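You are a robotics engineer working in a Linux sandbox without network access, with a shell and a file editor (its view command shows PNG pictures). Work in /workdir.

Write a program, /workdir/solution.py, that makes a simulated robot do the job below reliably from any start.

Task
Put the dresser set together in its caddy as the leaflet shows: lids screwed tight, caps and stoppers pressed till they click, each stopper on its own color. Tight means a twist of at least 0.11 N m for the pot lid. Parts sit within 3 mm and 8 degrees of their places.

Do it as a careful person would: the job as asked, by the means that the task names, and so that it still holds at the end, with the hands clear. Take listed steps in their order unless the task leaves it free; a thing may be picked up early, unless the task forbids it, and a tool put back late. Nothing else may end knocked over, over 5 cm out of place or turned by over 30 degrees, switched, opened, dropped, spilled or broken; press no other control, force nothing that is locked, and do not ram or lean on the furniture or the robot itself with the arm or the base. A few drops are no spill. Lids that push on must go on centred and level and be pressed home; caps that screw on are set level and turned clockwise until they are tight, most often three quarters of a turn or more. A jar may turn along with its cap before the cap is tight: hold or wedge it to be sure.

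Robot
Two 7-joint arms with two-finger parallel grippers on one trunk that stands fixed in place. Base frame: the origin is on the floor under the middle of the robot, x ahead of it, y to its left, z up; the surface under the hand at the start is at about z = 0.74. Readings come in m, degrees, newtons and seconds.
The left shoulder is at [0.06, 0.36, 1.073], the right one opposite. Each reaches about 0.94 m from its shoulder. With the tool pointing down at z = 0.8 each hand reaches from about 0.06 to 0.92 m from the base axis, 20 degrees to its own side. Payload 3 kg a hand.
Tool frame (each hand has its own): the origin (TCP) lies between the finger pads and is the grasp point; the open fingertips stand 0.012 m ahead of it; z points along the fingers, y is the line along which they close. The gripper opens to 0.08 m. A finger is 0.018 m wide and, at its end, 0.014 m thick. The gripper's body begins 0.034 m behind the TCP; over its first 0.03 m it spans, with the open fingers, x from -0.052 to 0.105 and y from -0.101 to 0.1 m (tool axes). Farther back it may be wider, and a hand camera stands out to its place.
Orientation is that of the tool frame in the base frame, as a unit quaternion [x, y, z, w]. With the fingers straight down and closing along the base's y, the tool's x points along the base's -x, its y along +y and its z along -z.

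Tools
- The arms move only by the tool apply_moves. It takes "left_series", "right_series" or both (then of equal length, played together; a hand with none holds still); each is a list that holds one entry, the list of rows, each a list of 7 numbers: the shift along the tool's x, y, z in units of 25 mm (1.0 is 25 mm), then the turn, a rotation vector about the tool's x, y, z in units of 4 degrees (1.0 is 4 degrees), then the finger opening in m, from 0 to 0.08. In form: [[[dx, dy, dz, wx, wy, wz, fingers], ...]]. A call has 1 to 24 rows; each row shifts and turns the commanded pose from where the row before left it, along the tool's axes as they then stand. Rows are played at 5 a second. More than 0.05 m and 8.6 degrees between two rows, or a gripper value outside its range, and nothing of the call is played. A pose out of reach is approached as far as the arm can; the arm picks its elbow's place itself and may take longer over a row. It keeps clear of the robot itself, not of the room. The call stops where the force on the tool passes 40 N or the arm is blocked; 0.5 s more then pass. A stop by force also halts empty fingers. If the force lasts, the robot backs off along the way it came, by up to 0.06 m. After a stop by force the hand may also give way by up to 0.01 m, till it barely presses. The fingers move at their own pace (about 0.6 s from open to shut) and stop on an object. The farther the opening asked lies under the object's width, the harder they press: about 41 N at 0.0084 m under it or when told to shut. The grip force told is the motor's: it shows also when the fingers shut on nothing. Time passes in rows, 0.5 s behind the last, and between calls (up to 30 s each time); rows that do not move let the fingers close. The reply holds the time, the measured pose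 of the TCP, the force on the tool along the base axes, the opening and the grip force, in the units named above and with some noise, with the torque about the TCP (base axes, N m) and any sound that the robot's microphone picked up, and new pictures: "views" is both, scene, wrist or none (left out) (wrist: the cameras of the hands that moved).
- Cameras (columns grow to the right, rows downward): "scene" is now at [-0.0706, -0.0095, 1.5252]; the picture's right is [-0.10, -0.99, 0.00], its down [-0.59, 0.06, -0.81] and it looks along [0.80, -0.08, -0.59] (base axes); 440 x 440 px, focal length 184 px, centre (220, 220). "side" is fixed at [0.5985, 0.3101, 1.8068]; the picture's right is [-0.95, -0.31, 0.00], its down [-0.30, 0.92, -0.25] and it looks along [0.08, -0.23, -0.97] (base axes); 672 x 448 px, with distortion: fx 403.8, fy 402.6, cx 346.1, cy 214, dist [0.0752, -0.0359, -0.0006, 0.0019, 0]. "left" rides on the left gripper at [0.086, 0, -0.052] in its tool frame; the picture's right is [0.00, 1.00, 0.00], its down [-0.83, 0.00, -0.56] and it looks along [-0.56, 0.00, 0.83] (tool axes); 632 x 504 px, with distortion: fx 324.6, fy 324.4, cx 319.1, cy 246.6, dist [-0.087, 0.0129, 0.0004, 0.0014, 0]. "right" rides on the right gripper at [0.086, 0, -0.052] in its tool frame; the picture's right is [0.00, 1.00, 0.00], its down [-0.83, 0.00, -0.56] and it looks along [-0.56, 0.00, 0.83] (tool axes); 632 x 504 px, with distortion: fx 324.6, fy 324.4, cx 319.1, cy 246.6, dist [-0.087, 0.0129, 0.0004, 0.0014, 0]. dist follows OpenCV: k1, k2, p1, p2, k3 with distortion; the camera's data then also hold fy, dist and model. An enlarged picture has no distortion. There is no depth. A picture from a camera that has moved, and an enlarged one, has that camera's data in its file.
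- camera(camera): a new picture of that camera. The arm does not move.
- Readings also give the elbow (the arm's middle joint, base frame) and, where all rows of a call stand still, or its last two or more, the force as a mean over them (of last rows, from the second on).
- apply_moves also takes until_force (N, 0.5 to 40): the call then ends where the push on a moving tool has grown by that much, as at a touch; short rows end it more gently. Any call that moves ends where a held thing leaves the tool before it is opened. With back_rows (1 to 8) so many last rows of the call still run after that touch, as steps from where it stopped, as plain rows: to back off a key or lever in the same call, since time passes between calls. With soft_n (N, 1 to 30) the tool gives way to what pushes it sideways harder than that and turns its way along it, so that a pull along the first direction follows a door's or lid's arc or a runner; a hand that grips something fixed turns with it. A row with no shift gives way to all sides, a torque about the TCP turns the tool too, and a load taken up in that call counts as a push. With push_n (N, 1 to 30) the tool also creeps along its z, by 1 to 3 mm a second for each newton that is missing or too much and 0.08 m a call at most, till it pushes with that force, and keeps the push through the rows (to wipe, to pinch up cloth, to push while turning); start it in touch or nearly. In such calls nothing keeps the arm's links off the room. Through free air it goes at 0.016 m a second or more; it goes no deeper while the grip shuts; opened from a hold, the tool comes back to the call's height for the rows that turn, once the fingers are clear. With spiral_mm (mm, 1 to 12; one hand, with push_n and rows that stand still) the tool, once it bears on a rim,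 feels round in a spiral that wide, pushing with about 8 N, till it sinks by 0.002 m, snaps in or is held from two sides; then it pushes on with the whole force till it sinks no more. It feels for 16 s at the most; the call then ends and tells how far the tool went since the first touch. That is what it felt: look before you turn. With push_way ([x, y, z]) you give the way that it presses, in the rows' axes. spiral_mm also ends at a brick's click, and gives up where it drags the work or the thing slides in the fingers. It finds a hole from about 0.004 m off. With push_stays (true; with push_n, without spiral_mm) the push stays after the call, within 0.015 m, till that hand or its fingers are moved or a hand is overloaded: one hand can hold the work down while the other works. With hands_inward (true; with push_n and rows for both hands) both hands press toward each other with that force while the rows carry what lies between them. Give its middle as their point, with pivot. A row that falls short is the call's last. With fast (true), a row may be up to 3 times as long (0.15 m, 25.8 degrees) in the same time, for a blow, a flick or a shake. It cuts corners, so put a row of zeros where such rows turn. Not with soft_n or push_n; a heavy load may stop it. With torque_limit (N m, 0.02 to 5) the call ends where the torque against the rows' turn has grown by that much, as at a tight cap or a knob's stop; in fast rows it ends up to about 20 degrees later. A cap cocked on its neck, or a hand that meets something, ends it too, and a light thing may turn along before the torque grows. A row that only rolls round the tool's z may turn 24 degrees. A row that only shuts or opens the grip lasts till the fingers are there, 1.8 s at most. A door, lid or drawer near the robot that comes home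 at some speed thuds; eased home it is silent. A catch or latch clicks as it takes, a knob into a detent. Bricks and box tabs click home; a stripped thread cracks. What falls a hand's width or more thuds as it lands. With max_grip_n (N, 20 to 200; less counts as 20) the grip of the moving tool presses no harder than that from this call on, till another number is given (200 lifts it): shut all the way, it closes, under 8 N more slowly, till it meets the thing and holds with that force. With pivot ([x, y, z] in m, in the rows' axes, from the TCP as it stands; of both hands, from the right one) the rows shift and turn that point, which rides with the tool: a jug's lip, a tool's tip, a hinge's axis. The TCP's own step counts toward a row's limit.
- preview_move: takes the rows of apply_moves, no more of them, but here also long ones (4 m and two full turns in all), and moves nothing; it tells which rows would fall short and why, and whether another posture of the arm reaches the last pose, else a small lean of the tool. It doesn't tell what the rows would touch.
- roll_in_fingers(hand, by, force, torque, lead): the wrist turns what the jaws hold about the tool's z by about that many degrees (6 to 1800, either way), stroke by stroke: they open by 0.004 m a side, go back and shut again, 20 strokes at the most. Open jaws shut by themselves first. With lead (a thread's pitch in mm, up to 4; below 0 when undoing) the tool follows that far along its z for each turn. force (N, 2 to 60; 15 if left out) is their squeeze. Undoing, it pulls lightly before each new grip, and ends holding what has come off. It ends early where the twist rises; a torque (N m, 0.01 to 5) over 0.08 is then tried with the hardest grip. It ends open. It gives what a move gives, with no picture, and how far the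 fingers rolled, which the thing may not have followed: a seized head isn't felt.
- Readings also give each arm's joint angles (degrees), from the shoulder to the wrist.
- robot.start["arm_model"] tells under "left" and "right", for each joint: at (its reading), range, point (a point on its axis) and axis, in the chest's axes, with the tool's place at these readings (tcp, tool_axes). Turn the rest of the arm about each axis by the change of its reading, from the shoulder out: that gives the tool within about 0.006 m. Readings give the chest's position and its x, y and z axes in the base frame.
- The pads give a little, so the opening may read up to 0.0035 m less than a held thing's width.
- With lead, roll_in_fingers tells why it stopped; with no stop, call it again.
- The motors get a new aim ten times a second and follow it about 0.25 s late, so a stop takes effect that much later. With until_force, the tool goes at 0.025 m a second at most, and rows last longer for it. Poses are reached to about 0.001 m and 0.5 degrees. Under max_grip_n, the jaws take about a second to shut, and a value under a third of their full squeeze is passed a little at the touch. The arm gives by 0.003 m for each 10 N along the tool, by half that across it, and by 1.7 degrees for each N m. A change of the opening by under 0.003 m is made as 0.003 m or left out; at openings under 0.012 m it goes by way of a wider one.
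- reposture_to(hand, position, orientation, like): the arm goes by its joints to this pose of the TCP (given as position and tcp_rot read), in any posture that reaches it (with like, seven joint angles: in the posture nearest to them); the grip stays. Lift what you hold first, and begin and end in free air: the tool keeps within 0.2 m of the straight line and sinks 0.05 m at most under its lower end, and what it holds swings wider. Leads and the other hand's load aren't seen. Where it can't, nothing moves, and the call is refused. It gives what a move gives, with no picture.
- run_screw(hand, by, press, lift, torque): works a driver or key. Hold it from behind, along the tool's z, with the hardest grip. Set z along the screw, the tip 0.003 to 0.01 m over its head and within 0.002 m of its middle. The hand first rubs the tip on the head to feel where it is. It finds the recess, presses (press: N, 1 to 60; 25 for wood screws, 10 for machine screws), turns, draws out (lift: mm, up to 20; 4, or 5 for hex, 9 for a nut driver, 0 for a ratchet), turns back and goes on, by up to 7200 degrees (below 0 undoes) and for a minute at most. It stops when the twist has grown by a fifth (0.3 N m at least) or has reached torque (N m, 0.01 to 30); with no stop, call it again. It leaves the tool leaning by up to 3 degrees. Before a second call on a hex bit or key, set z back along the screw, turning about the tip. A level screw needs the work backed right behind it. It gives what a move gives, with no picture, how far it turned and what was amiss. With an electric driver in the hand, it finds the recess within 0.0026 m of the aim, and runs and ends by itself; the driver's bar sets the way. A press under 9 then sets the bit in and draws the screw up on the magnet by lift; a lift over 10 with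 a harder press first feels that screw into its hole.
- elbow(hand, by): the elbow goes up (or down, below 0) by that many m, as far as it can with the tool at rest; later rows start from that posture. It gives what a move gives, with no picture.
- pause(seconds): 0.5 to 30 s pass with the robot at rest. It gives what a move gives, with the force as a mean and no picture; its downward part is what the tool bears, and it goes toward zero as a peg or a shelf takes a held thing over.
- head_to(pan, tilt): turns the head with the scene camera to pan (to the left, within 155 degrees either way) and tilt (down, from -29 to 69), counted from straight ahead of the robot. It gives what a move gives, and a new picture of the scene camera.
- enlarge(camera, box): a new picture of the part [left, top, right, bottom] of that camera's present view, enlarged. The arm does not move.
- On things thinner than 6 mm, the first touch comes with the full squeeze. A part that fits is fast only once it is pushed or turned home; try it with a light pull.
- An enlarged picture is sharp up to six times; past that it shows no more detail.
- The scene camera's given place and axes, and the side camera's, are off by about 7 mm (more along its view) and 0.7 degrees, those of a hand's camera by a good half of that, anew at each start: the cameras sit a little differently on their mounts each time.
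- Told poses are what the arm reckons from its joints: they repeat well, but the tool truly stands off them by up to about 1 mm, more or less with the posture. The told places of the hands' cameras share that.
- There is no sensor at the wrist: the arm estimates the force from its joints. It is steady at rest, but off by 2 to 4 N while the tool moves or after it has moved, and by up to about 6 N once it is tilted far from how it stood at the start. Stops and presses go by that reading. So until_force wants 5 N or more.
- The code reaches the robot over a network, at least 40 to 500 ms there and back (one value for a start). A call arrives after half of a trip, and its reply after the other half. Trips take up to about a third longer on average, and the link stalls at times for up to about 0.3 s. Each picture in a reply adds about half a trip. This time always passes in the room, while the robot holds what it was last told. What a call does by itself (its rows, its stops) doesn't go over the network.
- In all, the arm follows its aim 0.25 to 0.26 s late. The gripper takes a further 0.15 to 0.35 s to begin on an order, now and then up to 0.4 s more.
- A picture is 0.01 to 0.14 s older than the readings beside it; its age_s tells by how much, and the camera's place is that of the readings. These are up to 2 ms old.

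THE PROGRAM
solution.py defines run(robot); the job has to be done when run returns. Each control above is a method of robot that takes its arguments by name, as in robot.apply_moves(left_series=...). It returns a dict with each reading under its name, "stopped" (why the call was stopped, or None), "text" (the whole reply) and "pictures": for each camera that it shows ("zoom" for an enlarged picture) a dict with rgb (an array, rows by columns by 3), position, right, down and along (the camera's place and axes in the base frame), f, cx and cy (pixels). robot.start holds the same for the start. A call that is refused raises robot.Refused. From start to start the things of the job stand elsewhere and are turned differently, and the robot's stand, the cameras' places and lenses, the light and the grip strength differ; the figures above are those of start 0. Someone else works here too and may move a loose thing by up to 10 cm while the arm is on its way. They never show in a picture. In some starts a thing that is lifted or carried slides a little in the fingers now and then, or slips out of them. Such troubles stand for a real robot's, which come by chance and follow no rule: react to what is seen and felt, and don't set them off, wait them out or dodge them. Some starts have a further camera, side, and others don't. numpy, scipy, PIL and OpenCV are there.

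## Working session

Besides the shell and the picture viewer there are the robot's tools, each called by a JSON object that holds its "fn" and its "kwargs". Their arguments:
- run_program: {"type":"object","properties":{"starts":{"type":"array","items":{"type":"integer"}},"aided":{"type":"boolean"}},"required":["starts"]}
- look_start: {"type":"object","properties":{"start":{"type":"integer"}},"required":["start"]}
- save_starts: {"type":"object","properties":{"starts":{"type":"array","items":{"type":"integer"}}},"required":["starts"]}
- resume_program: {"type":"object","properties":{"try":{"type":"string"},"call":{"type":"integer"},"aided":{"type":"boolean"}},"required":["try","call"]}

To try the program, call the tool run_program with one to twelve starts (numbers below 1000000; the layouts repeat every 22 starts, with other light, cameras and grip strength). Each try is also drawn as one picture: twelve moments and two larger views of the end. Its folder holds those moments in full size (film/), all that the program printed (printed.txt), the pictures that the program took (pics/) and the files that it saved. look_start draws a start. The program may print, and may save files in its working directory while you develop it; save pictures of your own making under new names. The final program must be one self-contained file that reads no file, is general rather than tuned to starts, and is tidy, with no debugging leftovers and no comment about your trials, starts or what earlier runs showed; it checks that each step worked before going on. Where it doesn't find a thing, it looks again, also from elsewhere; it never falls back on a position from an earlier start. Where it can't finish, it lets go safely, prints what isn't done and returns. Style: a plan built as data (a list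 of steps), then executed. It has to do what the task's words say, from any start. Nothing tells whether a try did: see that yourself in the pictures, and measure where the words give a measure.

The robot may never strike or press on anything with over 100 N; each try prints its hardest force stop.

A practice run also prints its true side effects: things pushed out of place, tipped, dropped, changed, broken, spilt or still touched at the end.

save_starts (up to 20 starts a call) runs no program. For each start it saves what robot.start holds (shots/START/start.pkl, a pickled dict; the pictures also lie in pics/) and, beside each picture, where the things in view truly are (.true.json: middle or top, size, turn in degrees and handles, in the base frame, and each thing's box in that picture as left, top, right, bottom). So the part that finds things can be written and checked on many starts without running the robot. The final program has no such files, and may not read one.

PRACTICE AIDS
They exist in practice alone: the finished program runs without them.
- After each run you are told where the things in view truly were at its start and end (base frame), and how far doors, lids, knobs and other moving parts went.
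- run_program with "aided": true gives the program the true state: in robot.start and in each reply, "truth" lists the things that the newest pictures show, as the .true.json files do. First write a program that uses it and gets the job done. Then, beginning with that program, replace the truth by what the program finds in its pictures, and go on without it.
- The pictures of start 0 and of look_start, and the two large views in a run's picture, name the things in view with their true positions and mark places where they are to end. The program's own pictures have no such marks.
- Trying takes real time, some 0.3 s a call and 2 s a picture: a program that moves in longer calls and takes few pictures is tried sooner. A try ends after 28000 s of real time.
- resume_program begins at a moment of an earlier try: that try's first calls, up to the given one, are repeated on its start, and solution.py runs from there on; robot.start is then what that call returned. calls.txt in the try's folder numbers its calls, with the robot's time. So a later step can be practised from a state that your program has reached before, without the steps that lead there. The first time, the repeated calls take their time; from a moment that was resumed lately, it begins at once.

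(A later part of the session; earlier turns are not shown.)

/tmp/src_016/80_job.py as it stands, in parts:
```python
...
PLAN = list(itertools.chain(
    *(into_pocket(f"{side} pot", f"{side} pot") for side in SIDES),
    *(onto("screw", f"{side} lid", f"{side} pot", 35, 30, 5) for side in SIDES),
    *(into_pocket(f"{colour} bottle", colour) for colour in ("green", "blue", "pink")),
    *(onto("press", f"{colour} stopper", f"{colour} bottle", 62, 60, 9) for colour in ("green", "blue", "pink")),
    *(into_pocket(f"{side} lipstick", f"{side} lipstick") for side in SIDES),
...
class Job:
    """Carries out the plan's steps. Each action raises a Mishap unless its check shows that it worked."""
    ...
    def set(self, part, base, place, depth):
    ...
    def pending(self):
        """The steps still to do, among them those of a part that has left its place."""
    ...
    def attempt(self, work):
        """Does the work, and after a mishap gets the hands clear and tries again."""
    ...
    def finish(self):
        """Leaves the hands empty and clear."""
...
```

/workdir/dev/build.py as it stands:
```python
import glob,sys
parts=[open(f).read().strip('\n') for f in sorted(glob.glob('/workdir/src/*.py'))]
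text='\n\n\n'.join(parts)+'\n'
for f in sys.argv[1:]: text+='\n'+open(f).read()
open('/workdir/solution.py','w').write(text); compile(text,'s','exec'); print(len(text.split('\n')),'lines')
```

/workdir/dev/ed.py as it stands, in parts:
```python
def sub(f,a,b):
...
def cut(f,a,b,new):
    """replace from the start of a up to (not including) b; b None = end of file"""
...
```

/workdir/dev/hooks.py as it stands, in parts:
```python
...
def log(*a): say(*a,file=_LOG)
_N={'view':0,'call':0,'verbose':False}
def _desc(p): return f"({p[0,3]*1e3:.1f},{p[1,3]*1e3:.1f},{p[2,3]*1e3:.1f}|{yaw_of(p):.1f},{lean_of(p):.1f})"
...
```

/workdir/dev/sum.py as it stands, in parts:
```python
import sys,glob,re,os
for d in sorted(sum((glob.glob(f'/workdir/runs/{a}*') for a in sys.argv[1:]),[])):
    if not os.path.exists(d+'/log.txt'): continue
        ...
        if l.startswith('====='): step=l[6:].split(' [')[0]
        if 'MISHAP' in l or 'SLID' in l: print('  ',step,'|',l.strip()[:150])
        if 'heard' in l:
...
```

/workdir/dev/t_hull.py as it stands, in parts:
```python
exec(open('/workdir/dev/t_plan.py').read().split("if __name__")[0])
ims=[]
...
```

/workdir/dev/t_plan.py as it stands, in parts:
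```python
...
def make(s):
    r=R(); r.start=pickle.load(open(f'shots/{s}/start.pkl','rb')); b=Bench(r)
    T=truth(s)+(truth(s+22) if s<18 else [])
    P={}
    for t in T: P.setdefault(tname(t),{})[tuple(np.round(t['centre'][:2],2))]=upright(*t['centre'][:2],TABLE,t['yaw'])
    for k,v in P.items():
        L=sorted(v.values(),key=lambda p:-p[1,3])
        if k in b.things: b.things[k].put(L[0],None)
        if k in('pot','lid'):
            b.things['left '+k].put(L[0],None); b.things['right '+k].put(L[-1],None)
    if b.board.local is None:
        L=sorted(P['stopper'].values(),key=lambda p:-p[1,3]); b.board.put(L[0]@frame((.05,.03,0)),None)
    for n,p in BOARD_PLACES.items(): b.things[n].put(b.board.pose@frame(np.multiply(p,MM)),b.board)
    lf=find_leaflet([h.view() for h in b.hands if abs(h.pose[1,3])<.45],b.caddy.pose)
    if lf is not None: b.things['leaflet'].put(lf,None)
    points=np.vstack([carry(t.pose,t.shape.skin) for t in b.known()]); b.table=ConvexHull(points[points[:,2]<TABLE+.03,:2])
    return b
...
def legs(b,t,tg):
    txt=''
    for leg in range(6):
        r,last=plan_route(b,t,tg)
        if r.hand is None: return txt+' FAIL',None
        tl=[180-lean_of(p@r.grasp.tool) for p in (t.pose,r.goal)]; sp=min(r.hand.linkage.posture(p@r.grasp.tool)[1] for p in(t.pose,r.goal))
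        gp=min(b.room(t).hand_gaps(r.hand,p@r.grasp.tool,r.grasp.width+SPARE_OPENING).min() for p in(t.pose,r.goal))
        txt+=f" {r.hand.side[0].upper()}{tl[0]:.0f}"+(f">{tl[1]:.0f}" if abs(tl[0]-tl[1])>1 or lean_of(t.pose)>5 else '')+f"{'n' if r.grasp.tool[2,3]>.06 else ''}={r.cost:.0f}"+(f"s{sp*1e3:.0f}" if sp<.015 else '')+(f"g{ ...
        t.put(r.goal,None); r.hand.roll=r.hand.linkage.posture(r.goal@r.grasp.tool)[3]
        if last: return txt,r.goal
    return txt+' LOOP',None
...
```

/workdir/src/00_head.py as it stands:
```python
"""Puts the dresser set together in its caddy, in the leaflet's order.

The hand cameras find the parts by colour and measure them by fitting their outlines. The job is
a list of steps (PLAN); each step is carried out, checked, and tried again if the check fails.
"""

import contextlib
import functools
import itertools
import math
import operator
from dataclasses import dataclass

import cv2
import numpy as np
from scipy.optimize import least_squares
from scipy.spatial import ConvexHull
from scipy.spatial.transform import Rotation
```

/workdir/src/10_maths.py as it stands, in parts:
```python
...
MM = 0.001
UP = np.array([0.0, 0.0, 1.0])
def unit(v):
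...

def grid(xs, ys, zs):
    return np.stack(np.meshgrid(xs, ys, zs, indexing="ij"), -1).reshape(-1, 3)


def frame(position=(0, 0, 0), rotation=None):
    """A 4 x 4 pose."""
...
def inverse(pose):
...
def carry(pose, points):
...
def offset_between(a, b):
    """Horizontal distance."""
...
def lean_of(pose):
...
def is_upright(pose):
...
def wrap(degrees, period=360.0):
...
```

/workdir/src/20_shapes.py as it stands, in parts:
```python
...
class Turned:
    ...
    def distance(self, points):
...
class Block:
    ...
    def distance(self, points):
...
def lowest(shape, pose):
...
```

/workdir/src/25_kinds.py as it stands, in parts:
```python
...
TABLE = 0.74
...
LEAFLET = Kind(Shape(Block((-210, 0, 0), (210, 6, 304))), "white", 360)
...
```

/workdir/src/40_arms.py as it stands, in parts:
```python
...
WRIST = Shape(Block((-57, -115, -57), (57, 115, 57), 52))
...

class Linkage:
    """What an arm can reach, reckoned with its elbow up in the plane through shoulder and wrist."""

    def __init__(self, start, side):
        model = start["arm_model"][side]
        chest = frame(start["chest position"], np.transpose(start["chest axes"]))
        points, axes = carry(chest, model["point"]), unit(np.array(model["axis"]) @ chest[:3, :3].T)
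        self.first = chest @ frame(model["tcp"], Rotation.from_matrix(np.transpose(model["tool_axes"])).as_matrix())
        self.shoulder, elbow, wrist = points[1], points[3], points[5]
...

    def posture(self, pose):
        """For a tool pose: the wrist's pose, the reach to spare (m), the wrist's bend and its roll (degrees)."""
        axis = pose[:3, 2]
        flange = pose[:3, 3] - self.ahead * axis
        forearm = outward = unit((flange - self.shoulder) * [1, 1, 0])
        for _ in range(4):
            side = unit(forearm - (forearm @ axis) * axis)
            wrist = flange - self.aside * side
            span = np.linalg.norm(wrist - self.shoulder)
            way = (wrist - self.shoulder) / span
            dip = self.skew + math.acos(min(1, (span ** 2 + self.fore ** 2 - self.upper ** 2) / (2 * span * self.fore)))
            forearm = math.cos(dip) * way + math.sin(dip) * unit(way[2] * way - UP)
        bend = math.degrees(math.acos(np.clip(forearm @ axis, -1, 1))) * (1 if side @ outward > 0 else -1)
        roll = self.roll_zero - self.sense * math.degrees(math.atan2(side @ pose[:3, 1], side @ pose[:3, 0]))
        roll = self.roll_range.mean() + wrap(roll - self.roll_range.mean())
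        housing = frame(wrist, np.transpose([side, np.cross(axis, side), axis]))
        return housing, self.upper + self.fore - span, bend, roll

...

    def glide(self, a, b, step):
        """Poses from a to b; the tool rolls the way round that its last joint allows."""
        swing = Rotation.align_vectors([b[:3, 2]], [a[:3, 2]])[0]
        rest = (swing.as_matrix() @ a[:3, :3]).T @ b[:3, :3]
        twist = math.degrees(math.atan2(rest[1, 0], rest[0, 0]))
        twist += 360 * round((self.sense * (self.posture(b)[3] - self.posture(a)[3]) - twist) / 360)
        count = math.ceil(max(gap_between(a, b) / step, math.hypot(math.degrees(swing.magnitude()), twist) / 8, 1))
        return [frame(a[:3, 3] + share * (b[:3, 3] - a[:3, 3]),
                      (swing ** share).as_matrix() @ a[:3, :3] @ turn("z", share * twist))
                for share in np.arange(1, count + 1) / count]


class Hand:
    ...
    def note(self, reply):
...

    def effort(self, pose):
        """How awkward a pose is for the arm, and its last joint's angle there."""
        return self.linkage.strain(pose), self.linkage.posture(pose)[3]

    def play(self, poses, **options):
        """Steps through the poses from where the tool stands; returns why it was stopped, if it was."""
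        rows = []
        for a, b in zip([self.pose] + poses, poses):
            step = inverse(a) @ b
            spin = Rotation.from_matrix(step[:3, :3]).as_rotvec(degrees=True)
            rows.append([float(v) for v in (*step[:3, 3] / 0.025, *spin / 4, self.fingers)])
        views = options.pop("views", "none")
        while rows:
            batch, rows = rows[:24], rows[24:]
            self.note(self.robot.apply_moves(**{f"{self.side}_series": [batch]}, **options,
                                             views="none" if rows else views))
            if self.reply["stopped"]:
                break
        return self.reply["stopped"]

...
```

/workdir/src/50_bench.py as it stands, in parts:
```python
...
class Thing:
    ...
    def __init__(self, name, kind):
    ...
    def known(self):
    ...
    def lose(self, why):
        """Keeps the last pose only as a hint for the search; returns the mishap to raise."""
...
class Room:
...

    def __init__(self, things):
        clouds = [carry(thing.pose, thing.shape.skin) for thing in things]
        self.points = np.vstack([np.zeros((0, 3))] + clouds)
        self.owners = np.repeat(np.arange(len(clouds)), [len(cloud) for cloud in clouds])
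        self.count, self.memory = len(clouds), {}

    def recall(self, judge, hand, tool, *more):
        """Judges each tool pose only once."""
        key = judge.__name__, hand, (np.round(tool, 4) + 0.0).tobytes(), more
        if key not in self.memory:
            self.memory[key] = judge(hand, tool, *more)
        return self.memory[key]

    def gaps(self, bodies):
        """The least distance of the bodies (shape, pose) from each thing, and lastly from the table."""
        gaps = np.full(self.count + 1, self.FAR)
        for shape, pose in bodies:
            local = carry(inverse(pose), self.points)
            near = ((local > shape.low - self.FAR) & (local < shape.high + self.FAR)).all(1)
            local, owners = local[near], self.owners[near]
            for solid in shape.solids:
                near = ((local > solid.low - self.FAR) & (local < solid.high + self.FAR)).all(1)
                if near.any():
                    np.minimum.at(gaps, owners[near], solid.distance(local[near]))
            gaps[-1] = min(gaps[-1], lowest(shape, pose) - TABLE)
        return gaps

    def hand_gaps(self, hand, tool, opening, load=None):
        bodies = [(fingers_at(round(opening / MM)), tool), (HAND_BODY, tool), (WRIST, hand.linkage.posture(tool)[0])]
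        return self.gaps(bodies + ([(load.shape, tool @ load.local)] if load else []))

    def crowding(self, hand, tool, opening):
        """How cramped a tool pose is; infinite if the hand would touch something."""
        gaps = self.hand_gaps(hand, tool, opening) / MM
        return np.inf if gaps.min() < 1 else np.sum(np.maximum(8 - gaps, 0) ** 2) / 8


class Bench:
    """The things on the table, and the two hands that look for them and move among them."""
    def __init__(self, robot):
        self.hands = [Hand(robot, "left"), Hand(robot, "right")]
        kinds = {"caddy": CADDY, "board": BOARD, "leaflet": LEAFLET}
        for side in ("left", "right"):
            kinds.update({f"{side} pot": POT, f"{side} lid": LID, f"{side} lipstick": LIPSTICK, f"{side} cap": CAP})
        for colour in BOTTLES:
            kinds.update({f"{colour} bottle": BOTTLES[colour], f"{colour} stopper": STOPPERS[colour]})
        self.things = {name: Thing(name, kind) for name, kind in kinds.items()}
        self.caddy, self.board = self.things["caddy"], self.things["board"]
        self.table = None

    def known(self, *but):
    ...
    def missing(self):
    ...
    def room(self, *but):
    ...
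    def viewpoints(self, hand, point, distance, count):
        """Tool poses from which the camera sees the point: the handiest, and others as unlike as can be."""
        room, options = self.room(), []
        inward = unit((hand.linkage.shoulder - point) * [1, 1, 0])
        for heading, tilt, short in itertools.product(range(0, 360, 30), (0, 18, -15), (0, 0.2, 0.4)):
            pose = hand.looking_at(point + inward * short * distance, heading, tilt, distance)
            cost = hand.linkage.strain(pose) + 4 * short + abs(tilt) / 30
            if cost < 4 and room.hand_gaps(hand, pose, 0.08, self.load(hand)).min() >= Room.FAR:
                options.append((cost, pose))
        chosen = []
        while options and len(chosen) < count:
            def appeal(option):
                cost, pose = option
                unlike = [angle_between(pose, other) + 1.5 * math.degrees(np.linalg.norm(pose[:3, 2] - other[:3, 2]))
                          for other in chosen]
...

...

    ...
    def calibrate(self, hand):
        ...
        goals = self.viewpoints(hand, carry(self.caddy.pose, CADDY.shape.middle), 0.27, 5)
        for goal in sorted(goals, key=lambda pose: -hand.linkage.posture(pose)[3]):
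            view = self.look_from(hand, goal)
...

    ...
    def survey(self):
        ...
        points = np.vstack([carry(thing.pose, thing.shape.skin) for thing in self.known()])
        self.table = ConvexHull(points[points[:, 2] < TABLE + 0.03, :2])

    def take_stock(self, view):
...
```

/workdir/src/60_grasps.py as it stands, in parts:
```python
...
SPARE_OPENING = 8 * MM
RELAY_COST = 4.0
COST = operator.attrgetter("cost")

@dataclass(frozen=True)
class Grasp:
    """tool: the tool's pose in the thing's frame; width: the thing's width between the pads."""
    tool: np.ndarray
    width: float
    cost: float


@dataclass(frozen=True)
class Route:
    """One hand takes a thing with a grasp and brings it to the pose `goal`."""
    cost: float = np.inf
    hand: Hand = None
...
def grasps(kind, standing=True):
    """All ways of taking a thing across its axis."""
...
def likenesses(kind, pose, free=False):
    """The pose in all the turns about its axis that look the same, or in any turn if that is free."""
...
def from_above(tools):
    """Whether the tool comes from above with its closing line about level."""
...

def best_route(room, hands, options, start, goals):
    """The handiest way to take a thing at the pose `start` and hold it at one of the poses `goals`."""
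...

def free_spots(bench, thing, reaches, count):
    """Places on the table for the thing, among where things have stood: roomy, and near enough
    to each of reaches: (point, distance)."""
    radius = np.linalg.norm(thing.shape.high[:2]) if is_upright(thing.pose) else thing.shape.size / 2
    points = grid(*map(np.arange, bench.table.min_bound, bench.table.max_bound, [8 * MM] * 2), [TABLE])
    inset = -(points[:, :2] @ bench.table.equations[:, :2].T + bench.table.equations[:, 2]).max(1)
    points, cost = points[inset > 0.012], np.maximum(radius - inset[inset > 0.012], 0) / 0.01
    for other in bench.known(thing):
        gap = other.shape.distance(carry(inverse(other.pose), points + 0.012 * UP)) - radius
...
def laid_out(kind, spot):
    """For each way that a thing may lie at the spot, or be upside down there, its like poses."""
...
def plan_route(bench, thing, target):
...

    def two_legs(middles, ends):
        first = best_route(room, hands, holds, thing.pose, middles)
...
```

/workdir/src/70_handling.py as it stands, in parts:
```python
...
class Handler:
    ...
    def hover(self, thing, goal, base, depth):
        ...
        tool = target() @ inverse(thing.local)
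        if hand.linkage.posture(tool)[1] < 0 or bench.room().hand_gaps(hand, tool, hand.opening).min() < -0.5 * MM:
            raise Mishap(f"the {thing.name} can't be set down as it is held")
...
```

View /workdir/view/a.png

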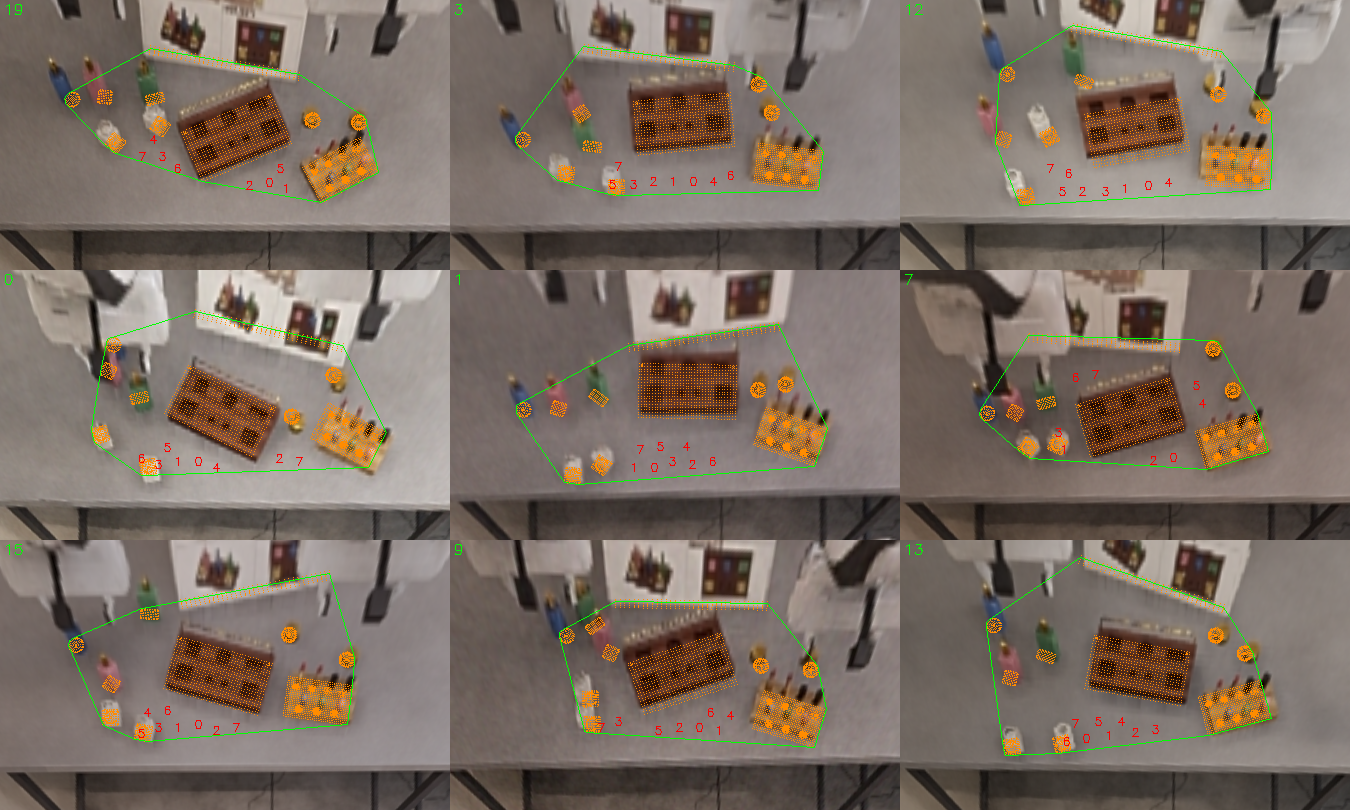

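```bash
cd /workdir && cat > /tmp/e3.py <<'EOF'
exec(open('/workdir/dev/ed.py').read())
sub('00_head.py',"from scipy.spatial import ConvexHull\n","")
sub('50_bench.py',"        self.table = ConvexHull(points[points[:, 2] < TABLE + 0.03, :2])\n",
"""        feet = points[points[:, 2] < TABLE + 0.03, :2]
        self.corners = feet.min(0), feet.max(0)
""")
sub('50_bench.py',"        self.table = None\n","        self.corners = None\n")
cut('60_grasps.py',"    points = grid(*map(np.arange, bench.table","    for other in bench.known(thing):",
'''    low, high = bench.corners
    points = grid(*(np.arange(a + 0.015, b - 0.015, 0.008) for a, b in zip(low, high)), [TABLE])
    cost = np.maximum(radius - np.minimum(points[:, :2] - low, high - points[:, :2]).min(1), 0) / 0.01
''')
sub('60_grasps.py','''"""Places on the table for the thing, among where things have stood: roomy, and near enough
    to each of reaches: (point, distance)."""''','''"""Places for the thing within the stretch of table that things first stood on: roomy, and near enough
    to each of reaches: (point, distance)."""''')
sub('/workdir/dev/t_plan.py',"b.table=ConvexHull(points[points[:,2]<TABLE+.03,:2])","feet=points[points[:,2]<TABLE+.03,:2]; b.corners=feet.min(0),feet.max(0)")
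EOF
python /tmp/e3.py; (FALL=0.5 timeout 570 python dev/t_plan.py 0 2 4 6  > /tmp/p0.txt 2>&1 &) ; timeout 200 python dev/t_plan.py 19 7 | cut -c1-300;  FALL=0.5 timeout 500 python dev/t_plan.py 1 3 5 > /tmp/p1.txt 2>&1; sleep 5; cat /tmp/p0.txt /tmp/p1.txt | cut -c1-330
```

```text
19 7s lpot L0=5g2|rpot L0=9 R0=5g2|llid R0=2|rlid R0=1|gbot L26=8 R14=1|bbot L26=2|pbot L14=3|gsto R14=3|bsto R14=3|psto R14=2|llip R0=5|rlip R0=6|lcap R0=1|rcap R0=2
7 10s lpot L0=5g2|rpot R14=9g1|llid R35=17s7|rlid R0=2|gbot L0=6 R14=1|bbot L14=1|pbot L0=0|gsto R14=2|bsto R14=3|psto R14=2|llip R0=4|rlip R0=7|lcap R0=1|rcap R0=2
0 right pot (591.1,187.7,762.0|-13.7,90.0)   L52>38=23 R0=5g2 20s
0 green bottle (750.8,24.1,788.5|33.2,90.0) caddy  L0>0=35[90] L38>52=16 R0=0 50s
0 green stopper (818.9,-143.9,750.5|142.7,90.0)   R0>0=44[90] R52>38=19 R0=0 60s
0 blue stopper (705.0,-140.3,750.5|-26.6,90.0)   FAIL 12s
0 left cap (683.3,-231.5,750.1|90.9,90.0)   L38>52=21s14 141s
2 left pot (752.8,179.6,762.0|-139.7,90.0)   L52>38=28g1 L0=5g2 7s
2 right pot (705.4,-93.1,785.5|6.8,90.0) caddy  R0>0=34[90] R52>38=20 R0=5g2 69s
2 left lid (802.9,-193.0,761.3|162.4,90.0)   R0>0=43g2[90] L45>45=12 103s
2 pink bottle (870.6,163.1,811.0|-169.0,180.0)   L38>52=40[90] L52>38=17 L14=2 46s
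1 left lid (813.7,-36.9,784.8|-166.4,90.0) caddy  L38>52=11 18s
1 right lid (795.2,-245.6,761.3|179.4,90.0)   R0>0=37[90] R38>52=12 83s
1 green stopper (687.3,-351.3,767.0|156.5,90.0) board  FAIL 18s
1 right lipstick (740.7,-215.5,799.0|-159.8,180.0)   R45>45=47[90] R52>38=28 R0=7 145s
3 left lid (757.9,-47.5,784.8|161.3,90.0) caddy  R52>38=10 18s
3 right lid (822.9,-263.3,761.3|56.0,90.0)   R0>0=38[90] R38>52=11 82s
3 pink bottle (796.0,218.5,759.0|19.9,90.0)   L0>0=35[90] R52>38=19 L26=3 53s
3 green stopper (833.6,-247.6,750.5|161.0,90.0)   R0>0=41[90] L52>38=21 R14=2 62s
```

```bash
cd /workdir && pkill -f t_plan; cp -r src /tmp/src_pre_vec && cat > /tmp/e4.py <<'EOF'
exec(open('/workdir/dev/ed.py').read())
A='40_arms.py'
cut(A,"    def posture(self, pose):","    def glide(self, a, b, step):",'''    def posture(self, poses):
        """What tool poses (one, or an array of them) ask of the arm."""
        axis = poses[..., :3, 2]
        flange = poses[..., :3, 3] - self.ahead * axis
        forearm = outward = unit((flange - self.shoulder) * [1, 1, 0])
        for _ in range(4):
            side = unit(forearm - dot(forearm, axis)[..., None] * axis)
            wrist = flange - self.aside * side
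            span = np.linalg.norm(wrist - self.shoulder, axis=-1, keepdims=True)
            way = (wrist - self.shoulder) / span
            dip = self.skew + np.arccos(np.minimum((span ** 2 + self.fore ** 2 - self.upper ** 2) / (2 * span * self.fore), 1))
            forearm = np.cos(dip) * way + np.sin(dip) * unit(way[..., 2:] * way - UP)
        bend = np.degrees(np.arccos(np.clip(dot(forearm, axis), -1, 1))) * np.sign(dot(side, outward))
        roll = self.roll_zero - self.sense * np.degrees(np.arctan2(dot(side, poses[..., :3, 1]), dot(side, poses[..., :3, 0])))
        roll = self.roll_range.mean() + wrap(roll - self.roll_range.mean())
        spare = (self.upper + self.fore - span[..., 0]) / MM
        stop = np.minimum(roll - self.roll_range[0], self.roll_range[1] - roll)
        strain = (np.maximum(35 - spare, 0) / 12) ** 2 + (np.maximum(35 - bend, 0) / 12) ** 2 + np.maximum(30 - stop, 0) / 10
        return Posture(wrist, side, spare, roll, np.where((spare > 3) & (bend > 14) & (stop > 10), strain, np.inf))

    def wrist(self, pose):
        """The pose of the wrist's housing."""
        posture, axis = self.posture(pose), pose[:3, 2]
        return frame(posture.wrist, np.transpose([posture.side, np.cross(axis, posture.side), axis]))

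''')
sub(A,"(self.posture(b)[3] - self.posture(a)[3])","(self.posture(b).roll - self.posture(a).roll)")
cut(A,"    def effort(self, pose):","    def play(self","")
sub(A,"class Linkage:",'''@dataclass(frozen=True)
class Posture:
    """wrist: where that joint is; side: the way from there to the tool's axis; spare: the reach that is left (mm);
    roll: the last joint's angle; strain: how awkward it all is, infinite if the arm can't do it."""
    wrist: np.ndarray
    side: np.ndarray
    spare: np.ndarray
    roll: np.ndarray
    strain: np.ndarray


class Linkage:''')
sub('10_maths.py',"def grid(xs",'''def dot(a, b):
    return (a * b).sum(-1)


def grid(xs''')
B='50_bench.py'
cut(B,"    def recall(self","    def gaps(self","")
sub(B,"(WRIST, hand.linkage.posture(tool)[0])","(WRIST, hand.linkage.wrist(tool))")
sub(B,'''        gaps = self.hand_gaps(hand, tool, opening) / MM
        return np.inf if gaps.min() < 1 else np.sum(np.maximum(8 - gaps, 0) ** 2) / 8
''','''        key = hand, round(opening / MM), (np.round(tool, 4) + 0.0).tobytes()
        if key not in self.memory:
            gaps = self.hand_gaps(hand, tool, opening) / MM
            self.memory[key] = np.inf if gaps.min() < 1 else np.sum(np.maximum(8 - gaps, 0) ** 2) / 8
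        return self.memory[key]
''')
sub(B,"cost = hand.linkage.strain(pose) + 4","cost = hand.linkage.posture(pose).strain + 4")
sub(B,"-hand.linkage.posture(pose)[3]","-hand.linkage.posture(pose).roll")
sub('70_handling.py',"hand.linkage.posture(tool)[1] < 0","hand.linkage.posture(tool).spare < 0")
cut('60_grasps.py',"def best_route(","def free_spots(",'''def best_route(room, hands, options, start, goals, limit=np.inf):
    """The handiest way, at a cost under the limit, to take a thing at the pose `start` and hold it at one of `goals`."""
    tools, best = np.array([grasp.tool for grasp in options]), Route()
    usable = np.flatnonzero(from_above(start @ tools))
    pairs = np.argwhere(from_above(np.array(goals) @ tools[usable, None]))
    ways, ends = usable[pairs[:, 0]], pairs[:, 1]
    costs = []
    for hand in hands:
        pick, place = hand.linkage.posture(start @ tools[ways]), hand.linkage.posture(np.array(goals)[ends] @ tools[ways])
        turning = (np.abs(pick.roll - hand.roll) + np.abs(place.roll - pick.roll)) / 250
        costs.append(np.array([options[way].cost for way in ways]) + pick.strain + place.strain + turning)
    for side, k in zip(*np.unravel_index(np.argsort(costs, axis=None), np.shape(costs))):
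        cost, hand, grasp, goal = costs[side][k], hands[side], options[ways[k]], goals[ends[k]]
        if cost >= limit:
            break
        for pose in (start, goal):
            cost += room.crowding(hand, pose @ grasp.tool, grasp.width + SPARE_OPENING) if cost < limit else 0
        if cost < limit:
            best, limit = Route(cost, hand, grasp, goal), cost - 0.2
    return best


''')
s=open('/workdir/dev/t_plan.py').read().replace("posture(p@r.grasp.tool)[1]","posture(p@r.grasp.tool).spare/1e3").replace("posture(r.goal@r.grasp.tool)[3]","posture(r.goal@r.grasp.tool).roll"); open('/workdir/dev/t_plan.py','w').write(s)
EOF
python /tmp/e4.py; timeout 200 python dev/t_plan.py 19 7 | cut -c1-300; FALL=0.5 timeout 300 python -m cProfile -o /tmp/prof dev/t_plan.py 3; python -c "
import pstats; pstats.Stats('/tmp/prof').sort_stats('cumtime').print_stats(22)" | cut -c1-150 | tail -26
```

```text
19 5s lpot L0=5g2|rpot L0=9 R0=5g2|llid R0=2|rlid R0=1|gbot L26=8 R14=1|bbot L26=2|pbot L14=3|gsto R14=3|bsto R14=3|psto R14=2|llip R0=5|rlip R0=6|lcap R0=1|rcap R0=2
7 7s lpot L0=5g2|rpot R14=9g1|llid R35=17s7|rlid R0=2|gbot L0=6 R14=1|bbot L14=1|pbot L0=0|gsto R14=2|bsto R14=3|psto R14=2|llip R0=4|rlip R0=7|lcap R0=1|rcap R0=2
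3 left pot (716.4,154.1,762.0|-60.0,90.0)   L0>0=34[90] L52>38=20 L0=5g2 30s
3 left lid (788.2,-30.5,784.8|-141.1,90.0) caddy  L38>52=15s10 13s
3 blue bottle (844.4,378.9,760.7|-146.2,90.0)   L0>0=34[90] L52>38=20 R26=4 16s
3 pink bottle (859.0,205.8,759.0|-43.7,90.0)   L52>52=38[90] L52>38=19 L26=3 11s
3 blue stopper (770.9,-53.9,774.0|-52.1,90.0) caddy  R38>38=48g2[90] L52>38=21 R26=3 15s
3 left lipstick (776.3,-92.8,772.6|92.6,90.0) caddy  FAIL 3s
3 right lipstick (741.5,-232.3,765.6|-121.9,90.0) board  R52>38=29 R0=7 13s
3 left cap (758.1,-193.1,750.1|-153.6,90.0)   R0>0=43[90] L52>38=20 L14=1 40s
3 right cap (732.5,-217.7,750.1|121.9,90.0)   R38>38=46[90] L52>38=20 R0=1 34s

   ncalls  tottime  percall  cumtime  percall filename:lineno(function)
    528/1    0.007    0.000  178.246  178.246 {built-in method builtins.exec}
        1    0.004    0.004  178.246  178.246 dev/t_plan.py:1(<module>)
       14    0.006    0.000  176.842   12.632 dev/t_plan.py:26(legs)
       29    0.005    0.000  176.694    6.093 /workdir/src/60_grasps.py:127(plan_route)
     1697    5.977    0.004  169.624    0.100 /workdir/src/60_grasps.py:77(best_route)
     1075    0.041    0.000  164.587    0.153 /workdir/src/60_grasps.py:136(two_legs)
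   608059    2.174    0.000  145.351    0.000 /workdir/src/50_bench.py:62(crowding)
    75051    0.374    0.000  139.564    0.002 /workdir/src/50_bench.py:58(hand_gaps)
      917    0.007    0.000  124.326    0.136 /workdir/src/60_grasps.py:154(<genexpr>)
    75074   37.705    0.001  113.687    0.002 /workdir/src/50_bench.py:44(gaps)
  4937440   56.028    0.000   56.028    0.000 {method 'reduce' of 'numpy.ufunc' objects}
  1200991    0.539    0.000   41.114    0.000 {method 'all' of 'numpy.ndarray' objects}
235944/186740    0.063    0.000   40.820    0.000 {built-in method builtins.min}
      183    0.001    0.000   40.637    0.222 /workdir/src/60_grasps.py:152(<genexpr>)
    81923   15.202    0.000   34.230    0.000 /workdir/src/40_arms.py:65(posture)
    75051    0.499    0.000   25.433    0.000 /workdir/src/40_arms.py:85(wrist)
   231880   20.892    0.000   20.924    0.000 /workdir/src/10_maths.py:41(carry)
   265743    4.033    0.000   12.200    0.000 /workdir/src/20_shapes.py:99(distance)
   737502    2.591    0.000    8.850    0.000 /workdir/src/10_maths.py:7(unit)
       17    0.317    0.019    6.056    0.356 /workdir/src/60_grasps.py:42(grasps)
```

```bash
cd /workdir && cat > /tmp/e5.py <<'EOF'
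exec(open('/workdir/dev/ed.py').read())
B='50_bench.py'
cut(B,"    def __init__(self, things):","    def hand_gaps(",'''    def __init__(self, things):
        clouds = [carry(thing.pose, thing.shape.skin) for thing in things]
        self.points = np.vstack([np.zeros((0, 3))] + clouds).T.copy()
        self.owners = np.repeat(np.arange(len(clouds)), [len(cloud) for cloud in clouds])
        self.count, self.memory = len(clouds), {}

    def gaps(self, bodies):
        """The least distance of the bodies (shape, pose) from each thing, and lastly from the table."""
        def close_to(box, points):
            return ((points > box.low[:, None] - self.FAR) & (points < box.high[:, None] + self.FAR)).all(0)

        gaps = np.full(self.count + 1, self.FAR)
        for shape, pose in bodies:
            local = pose[:3, :3].T @ (self.points - pose[:3, 3:])
            near = close_to(shape, local)
            local, owners = local[:, near], self.owners[near]
            for solid in shape.solids if len(owners) else ():
                near = close_to(solid, local)
                if near.any():
                    np.minimum.at(gaps, owners[near], solid.distance(local[:, near].T))
            gaps[-1] = min(gaps[-1], lowest(shape, pose) - TABLE)
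        return gaps

''')
cut('60_grasps.py',"    def two_legs(",None,'''    def by_way_of(rival, stage):
        """The first of two legs, with the cost of both, if that beats the rival."""
        middles, ends = stage
        toll = RELAY_COST + lean_of(middles[0]) / 9
        first = best_route(room, hands, holds, thing.pose, middles, rival.cost - toll)
        if first.hand is None:
            return rival
        second = best_route(room, bench.hands, grasps(kind, is_upright(first.goal)), first.goal, ends,
                            rival.cost - toll - first.cost)
        return min(rival, replace(first, cost=toll + first.cost + min(second.cost, 100)), key=COST)

    goals = likenesses(kind, target)
    direct = best = best_route(room, hands, holds, thing.pose, goals)
    if direct.cost > RELAY_COST + 2:
        # A makeshift grasp is good enough only for bringing a thing to where it can be taken better.
        direct = best = replace(direct, cost=direct.cost + (max(0, direct.grasp.cost - 5) if direct.hand else 0))
        nearest = [min(bench.hands, key=lambda hand: offset_between(frame(hand.linkage.shoulder), pose))
                   for pose in (thing.pose, target)]
        reaches = [(hand.linkage.shoulder, 0.72) for hand in nearest] + [(thing.pose[:3, 3], 0.1)]
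        spots = free_spots(bench, thing, reaches, 5 if standing else 8)
        stands = [likenesses(kind, frame(spot), True) for spot in spots]
        best = functools.reduce(by_way_of, [(stand, goals) for stand in stands], best)
        if best.cost > 50 and not standing:
            stages = [(poses, stand) for spot, stand in zip(spots, stands) for poses in laid_out(kind, spot)]
            best = functools.reduce(by_way_of, stages, best)
    return best, best is direct
''')
sub('00_head.py',"import dataclass\n","import dataclass, replace\n")
EOF
python /tmp/e5.py; timeout 200 python dev/t_plan.py 19 7 | cut -c1-300; FALL=0.5 timeout 300 python dev/t_plan.py 3
```

```text
19 3s lpot L0=5g2|rpot L0=9 R0=5g2|llid R0=2|rlid R0=1|gbot L26=8 R14=1|bbot L26=2|pbot L14=3|gsto R14=3|bsto R14=3|psto R14=2|llip R0=5|rlip R0=6|lcap R0=1|rcap R0=2
7 3s lpot L0=5g2|rpot R14=9g1|llid R35=19s7|rlid R0=2|gbot L0=6 R14=1|bbot L14=1|pbot L0=0|gsto R14=2|bsto R14=3|psto R14=2|llip R0=4|rlip R0=7|lcap R0=1|rcap R0=2
3 left pot (716.4,154.1,762.0|-60.0,90.0)   L0>0=34[90] L52>38=20 L0=5g2 5s
3 left lid (788.2,-30.5,784.8|-141.1,90.0) caddy  L38>52=20s10 1s
3 blue bottle (844.4,378.9,760.7|-146.2,90.0)   L0>0=34[90] L52>38=20 R26=4 5s
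3 pink bottle (859.0,205.8,759.0|-43.7,90.0)   L52>52=38[90] L52>38=19 L26=3 4s
3 blue stopper (770.9,-53.9,774.0|-52.1,90.0) caddy  R38>38=48g2[90] L52>38=21 R26=3 7s
3 left lipstick (776.3,-92.8,772.6|92.6,90.0) caddy  FAIL 2s
3 right lipstick (741.5,-232.3,765.6|-121.9,90.0) board  R52>38=29 R0=7 4s
3 left cap (758.1,-193.1,750.1|-153.6,90.0)   R0>0=43[90] L52>38=20 L14=1 10s
3 right cap (732.5,-217.7,750.1|121.9,90.0)   R38>38=46[90] R52>38=20 R14=1 9s
```

```bash
cd /workdir && for r in 016_start17 016_start20; do grep -n -B7 -m1 "slipped out" runs/$r/log.txt | cut -c1-220; tail -18 runs/$r/log.txt | grep -E "caddy|board|LOST"; done; grep -l "slipped out\|SLID" runs/*/log.txt; grep -h -B3 "SLID" runs/01[236]*/log.txt | grep -E "SLID|view" | cut -c1-150 | head -20
```

```text
351-    [171] t=524.4 left (883.5,327.3,832.0|20.1,153.8) F[ 0.   1.4 -0.4] T[-2.1 -0.1 -0.8]e-1 g45.4/0.0 j7 -129.5 []
352-    view 68 left call 171 t=524.4 tool (883.5,327.3,832.0|20.1,154.0)
353-      follow pink bottle d=[ 0.2  -0.01  0.  ] -> (883.6,327.7,740.0|20.1,0.0) seen 1.00 edges 0.95 paint 0.22
354-    [172] t=527.3 left (883.7,328.1,785.8|20.1,153.8) F[ 0.3 -0.2  0.3] T[ 0.1 -0.9  0.3]e-1 g45.4/0.1 j7 -128.6 []
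355-    [173] t=528.9 left (883.7,328.1,785.7|20.1,153.8) F[ 0.3 -0.3  0. ] T[ 0.2 -1.1  0.3]e-1 g38.1/17.3 j7 -128.6 []
356-    [174] t=530.2 left (883.4,328.0,805.4|20.1,154.0) F[-1.3  0.1 -1.7] T[-0.2 -0.8 -2.1]e-1 g38.1/17.8 j7 -128.1 []
357-    [175] t=532.7 left (850.0,141.2,844.7|-1.4,155.0) F[ 0.1 -0.1 -1. ] T[ 1.7  1.  -1.1]e-1 g26.9/0.1 j7 -138.1 ['stopped in row 9 (left hand): the held thing left the tool; the commanded pose is now the measured on
358:  MISHAP [175] v68 the pink bottle slipped out of the fingers
    caddy (777.0,-47.5,739.8|-104.0,0.0) 
    board (613.9,-310.6,740.0|-96.4,0.0) 
    pink bottle (848.8,141.4,799.0|-1.4,1.2) LOST
519-    view 90 right call 236 t=657.7 tool (722.9,-298.3,824.2|147.7,179.9)
520-      follow board d=[-0.32  0.34 -0.03] -> (708.0,-368.7,740.2|-77.3,0.0) seen 0.78 edges 0.97 paint 0.92
521-      follow left lipstick d=[-0.16  0.    0.  ] -> (722.6,-297.7,744.2|-77.3,0.0) seen 0.77 edges 0.94 paint 0.27
522-    [237] t=660.9 right (722.1,-297.7,774.3|147.7,179.8) F[-0.6 -1.1 -0.8] T[1.2 1.4 1.4]e-1 g26.2/0.1 j7 47.7 []
523-    [238] t=662.3 right (722.0,-297.5,774.2|147.7,179.5) F[-0.2 -1.4 -1.5] T[2.  0.6 0.8]e-1 g18.0/16.7 j7 47.9 []
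524-    [239] t=663.6 right (722.0,-298.4,793.9|147.7,179.5) F[ 0.6 -1.4 -1. ] T[ 1.8  1.3 -1.1]e-1 g18.0/16.4 j7 47.5 []
525-    [240] t=665.7 right (721.4,-172.8,843.5|160.7,179.7) F[ 0.5 -0.2  0.3] T[ 0.  -0.5  1.2]e-1 g4.8/0.1 j7 45.7 ['stopped in row 7 (right hand): the held thing left the tool; the commanded pose is now the measured o
526:  MISHAP [240] v90 the left lipstick slipped out of the fingers
    caddy (760.4,-22.4,739.7|-77.2,0.0) 
    board (708.0,-368.7,740.2|-77.3,0.0) 
    left lipstick (721.8,-172.9,813.5|-64.4,0.4) LOST
runs/012_start1/log.txt
runs/012_start2/log.txt
runs/012_start3/log.txt
runs/012_start4/log.txt
runs/016_start12/log.txt
runs/016_start13/log.txt
runs/016_start17/log.txt
runs/016_start20/log.txt
    view 73 right call 194 t=568.2 tool (843.7,-124.4,872.9|-2.1,166.4)
      held d=[ 1.64  0.15 -1.18] rot=[-0.01 -4.18  0.  ] -> (843.8,-124.6,844.4|27.9,4.3) seen 0.68 edges 0.84 paint 0.43 SLID
    view 74 right call 196 t=571.0 tool (839.4,-124.6,851.5|-2.0,162.3)
      held d=[ 0.71  0.16 -0.69] rot=[ 0.03 -4.55  0.01] -> (840.4,-125.1,824.0|27.9,4.7) seen 0.66 edges 0.81 paint 0.40 SLID
    view 83 right call 217 t=600.6 tool (838.6,-124.3,868.8|-17.9,155.9)
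      held d=[ 1.16  0.26 -2.11] rot=[  0.09 -12.92   0.05] -> (838.1,-124.6,846.1|12.7,12.9) seen 0.66 edges 0.80 paint 0.55 SLID
    view 42 left call 64 t=219.1 tool (728.9,78.7,815.3|81.4,179.0)
      held d=[-0.09 -0.04  4.93] rot=[ 0.25 -1.02 -0.23] -> (728.8,78.3,783.1|-98.7,1.1) seen 0.85 edges 0.92 paint 0.02 SLID
    view 85 right call 215 t=596.6 tool (838.3,-26.4,874.4|5.3,154.4)
      held d=[ 3.78 -0.07 -3.27] rot=[-0.01 -5.45 -0.01] -> (839.2,-26.3,848.8|-24.9,5.5) seen 0.63 edges 0.76 paint 0.14 SLID
    view 86 right call 217 t=599.7 tool (836.4,-26.8,849.5|4.3,148.8)
      held d=[-3.88  0.05  2.62] rot=[0.02 4.46 0.01] -> (839.3,-26.3,819.9|-25.5,4.5) seen 0.63 edges 0.80 paint 0.18 SLID
    view 101 right call 258 t=722.8 tool (708.1,12.3,840.7|144.3,179.7)
      held d=[-3.24 -0.2   2.85] rot=[ 0.26  3.52 -0.01] -> (709.2,10.9,809.7|-35.6,3.5) seen 0.64 edges 0.82 paint 0.98 SLID
    view 46 left call 114 t=406.2 tool (641.3,135.6,836.3|45.4,140.4)
      held d=[-4.62  0.07 -1.57] rot=[ 0.09 -7.4   0.12] -> (638.0,131.9,762.5|120.2,7.4) seen 0.60 edges 0.63 paint 0.07 SLID
    view 22 right call 41 t=124.6 tool (737.4,-123.1,818.9|-99.8,179.6)
      held d=[0.46 0.04 3.72] rot=[-0.   -0.16  0.  ] -> (737.5,-123.4,787.0|-9.7,0.4) seen 0.88 edges 0.94 paint 0.65 SLID
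    view 23 right call 43 t=127.6 tool (737.7,-121.6,799.9|-99.8,179.6)
      held d=[0.43 0.04 3.72] rot=[-0.01 -0.21 -0.01] -> (737.5,-121.5,768.0|-9.7,0.4) seen 0.88 edges 0.94 paint 0.36 SLID
```

```bash
cd /workdir && cat > dev/drops.py <<'EOF'
# ======================= forced drops (development only) =======================
_SEED,_P=1,0.5
_ONLY=None
_go=Bench.go
def _g(self,hand,goal,views="none"):
    load=self.load(hand)
    if load and load.name not in _N['met']:
        _N['met'].add(load.name); rng=np.random.default_rng([_SEED,_N['key'],sum(map(ord,load.name))])
        if rng.random()<_P and (_ONLY is None or any(k in load.name for k in _ONLY)):
            way=self.way(hand,goal); k=int(rng.uniform(.2,.85)*len(way)); rows=[]; way=(way+[goal]*4)[:k+4]
            for i,(a,b) in enumerate(zip([hand.pose]+way,way)):
                st=inverse(a)@b; rows.append([float(v) for v in (*st[:3,3]/.025,*Rotation.from_matrix(st[:3,:3]).as_rotvec(degrees=True)/4,0.0 if i<k else min(.08,hand.opening+.006))])
            while rows:
                hand.note(hand.robot.apply_moves(**{f"{hand.side}_series":[rows[:24]]},views="none")); rows=rows[24:]
            hand.fingers=0.0; log('  FORCED DROP',load.name,_desc(load.pose)); raise load.lose("slipped out of the fingers")
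    return _go(self,hand,goal,views)
Bench.go=_g
TRIES=4
def _run(robot):
    _N['met']=set(); _N['key']=int(abs(robot.start['left_position'][1])*1e4)
    job=Job(robot); job.attempt(job.bench.survey)
    while job.pending():
        try: job.attempt(job.next_step)
        except (Mishap,robot.Refused) as e:
            part=job.pending()[0].part; print('GAVE UP',part,e); log('  GAVE UP',part,e); job.finish()
            gone={part}|{t.name for t in job.bench.missing()}
            PLAN[:]=[s for s in PLAN if s.part not in gone and s.base not in gone]
            for t in job.bench.missing():
                if 'reach' in str(e) and t.name==part: t.lost=False
                else: t.kind=LEAFLET
    job.finish()
EOF
python - <<'EOF'
s=open('/workdir/dev/sum.py').read()
s=s.replace("        if 'MISHAP' in l or 'SLID' in l:","        if 'MISHAP' in l or 'SLID' in l or 'GAVE UP' in l or (V and ('EXAMINE' in l or ('ROUTE' in l and (',0.0) last True' not in l or 'none' in l)))):").replace("import sys,glob,re,os","import sys,glob,re,os\nV=os.environ.get('V')").replace("print('  ',step,'|',l.strip()[:150])","print('  ',l.strip()[:190] if V else step+' | '+l.strip()[:150])")
open('/workdir/dev/sum.py','w').write(s)
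EOF
python dev/build.py dev/hooks.py dev/drops.py
```

```text
1849 lines
```

{"fn": "run_program", "kwargs": {"starts": [0], "aided": true}}

```text
start 0: the program ran to its end; ended at 1606 s after 494 calls; force stops 0; side effects: none; picture: runs/018_start0/film.png
truly, at the start (base frame, m): dresser caddy middle [0.76, 0.01, 0.764], turned -116.0 degrees; scent bottle middle [0.871, 0.32, 0.775], turned -114.0 degrees; scent bottle middle [0.944, 0.306, 0.775], turned -93.0 degrees; scent bottle middle [0.796, 0.234, 0.775], turned -78.0 degrees; cream pot middle [0.604, 0.21, 0.76], turned -81.0 degrees; open lipstick middle [0.748, -0.301, 0.773], turned -117.0 degrees; cream pot middle [0.694, 0.342, 0.76], turned -74.0 degrees; open lipstick middle [0.728, -0.34, 0.773], turned -117.0 degrees; bottle stopper middle [0.642, -0.378, 0.765], turned -117.0 degrees; bottle stopper middle [0.687, -0.288, 0.765], turned -117.0 degrees; bottle stopper middle [0.665, -0.333, 0.765], turned -117.0 degrees; pot lid middle [0.744, -0.189, 0.748], turned -62.0 degrees; lipstick cap middle [0.709, -0.38, 0.763], turned -117.0 degrees; pot lid middle [0.859, -0.305, 0.748], turned -85.0 degrees; lipstick cap middle [0.689, -0.419, 0.763], turned -117.0 degrees; stopper board middle [0.692, -0.346, 0.748], turned -117.0 degrees
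truly, at the end (base frame, m): 
GAVE UP right lid the right lid stuck on its way down
GAVE UP green bottle the green bottle stuck on its way down
GAVE UP left lipstick the fingers met something on their way to the left lipstick
```

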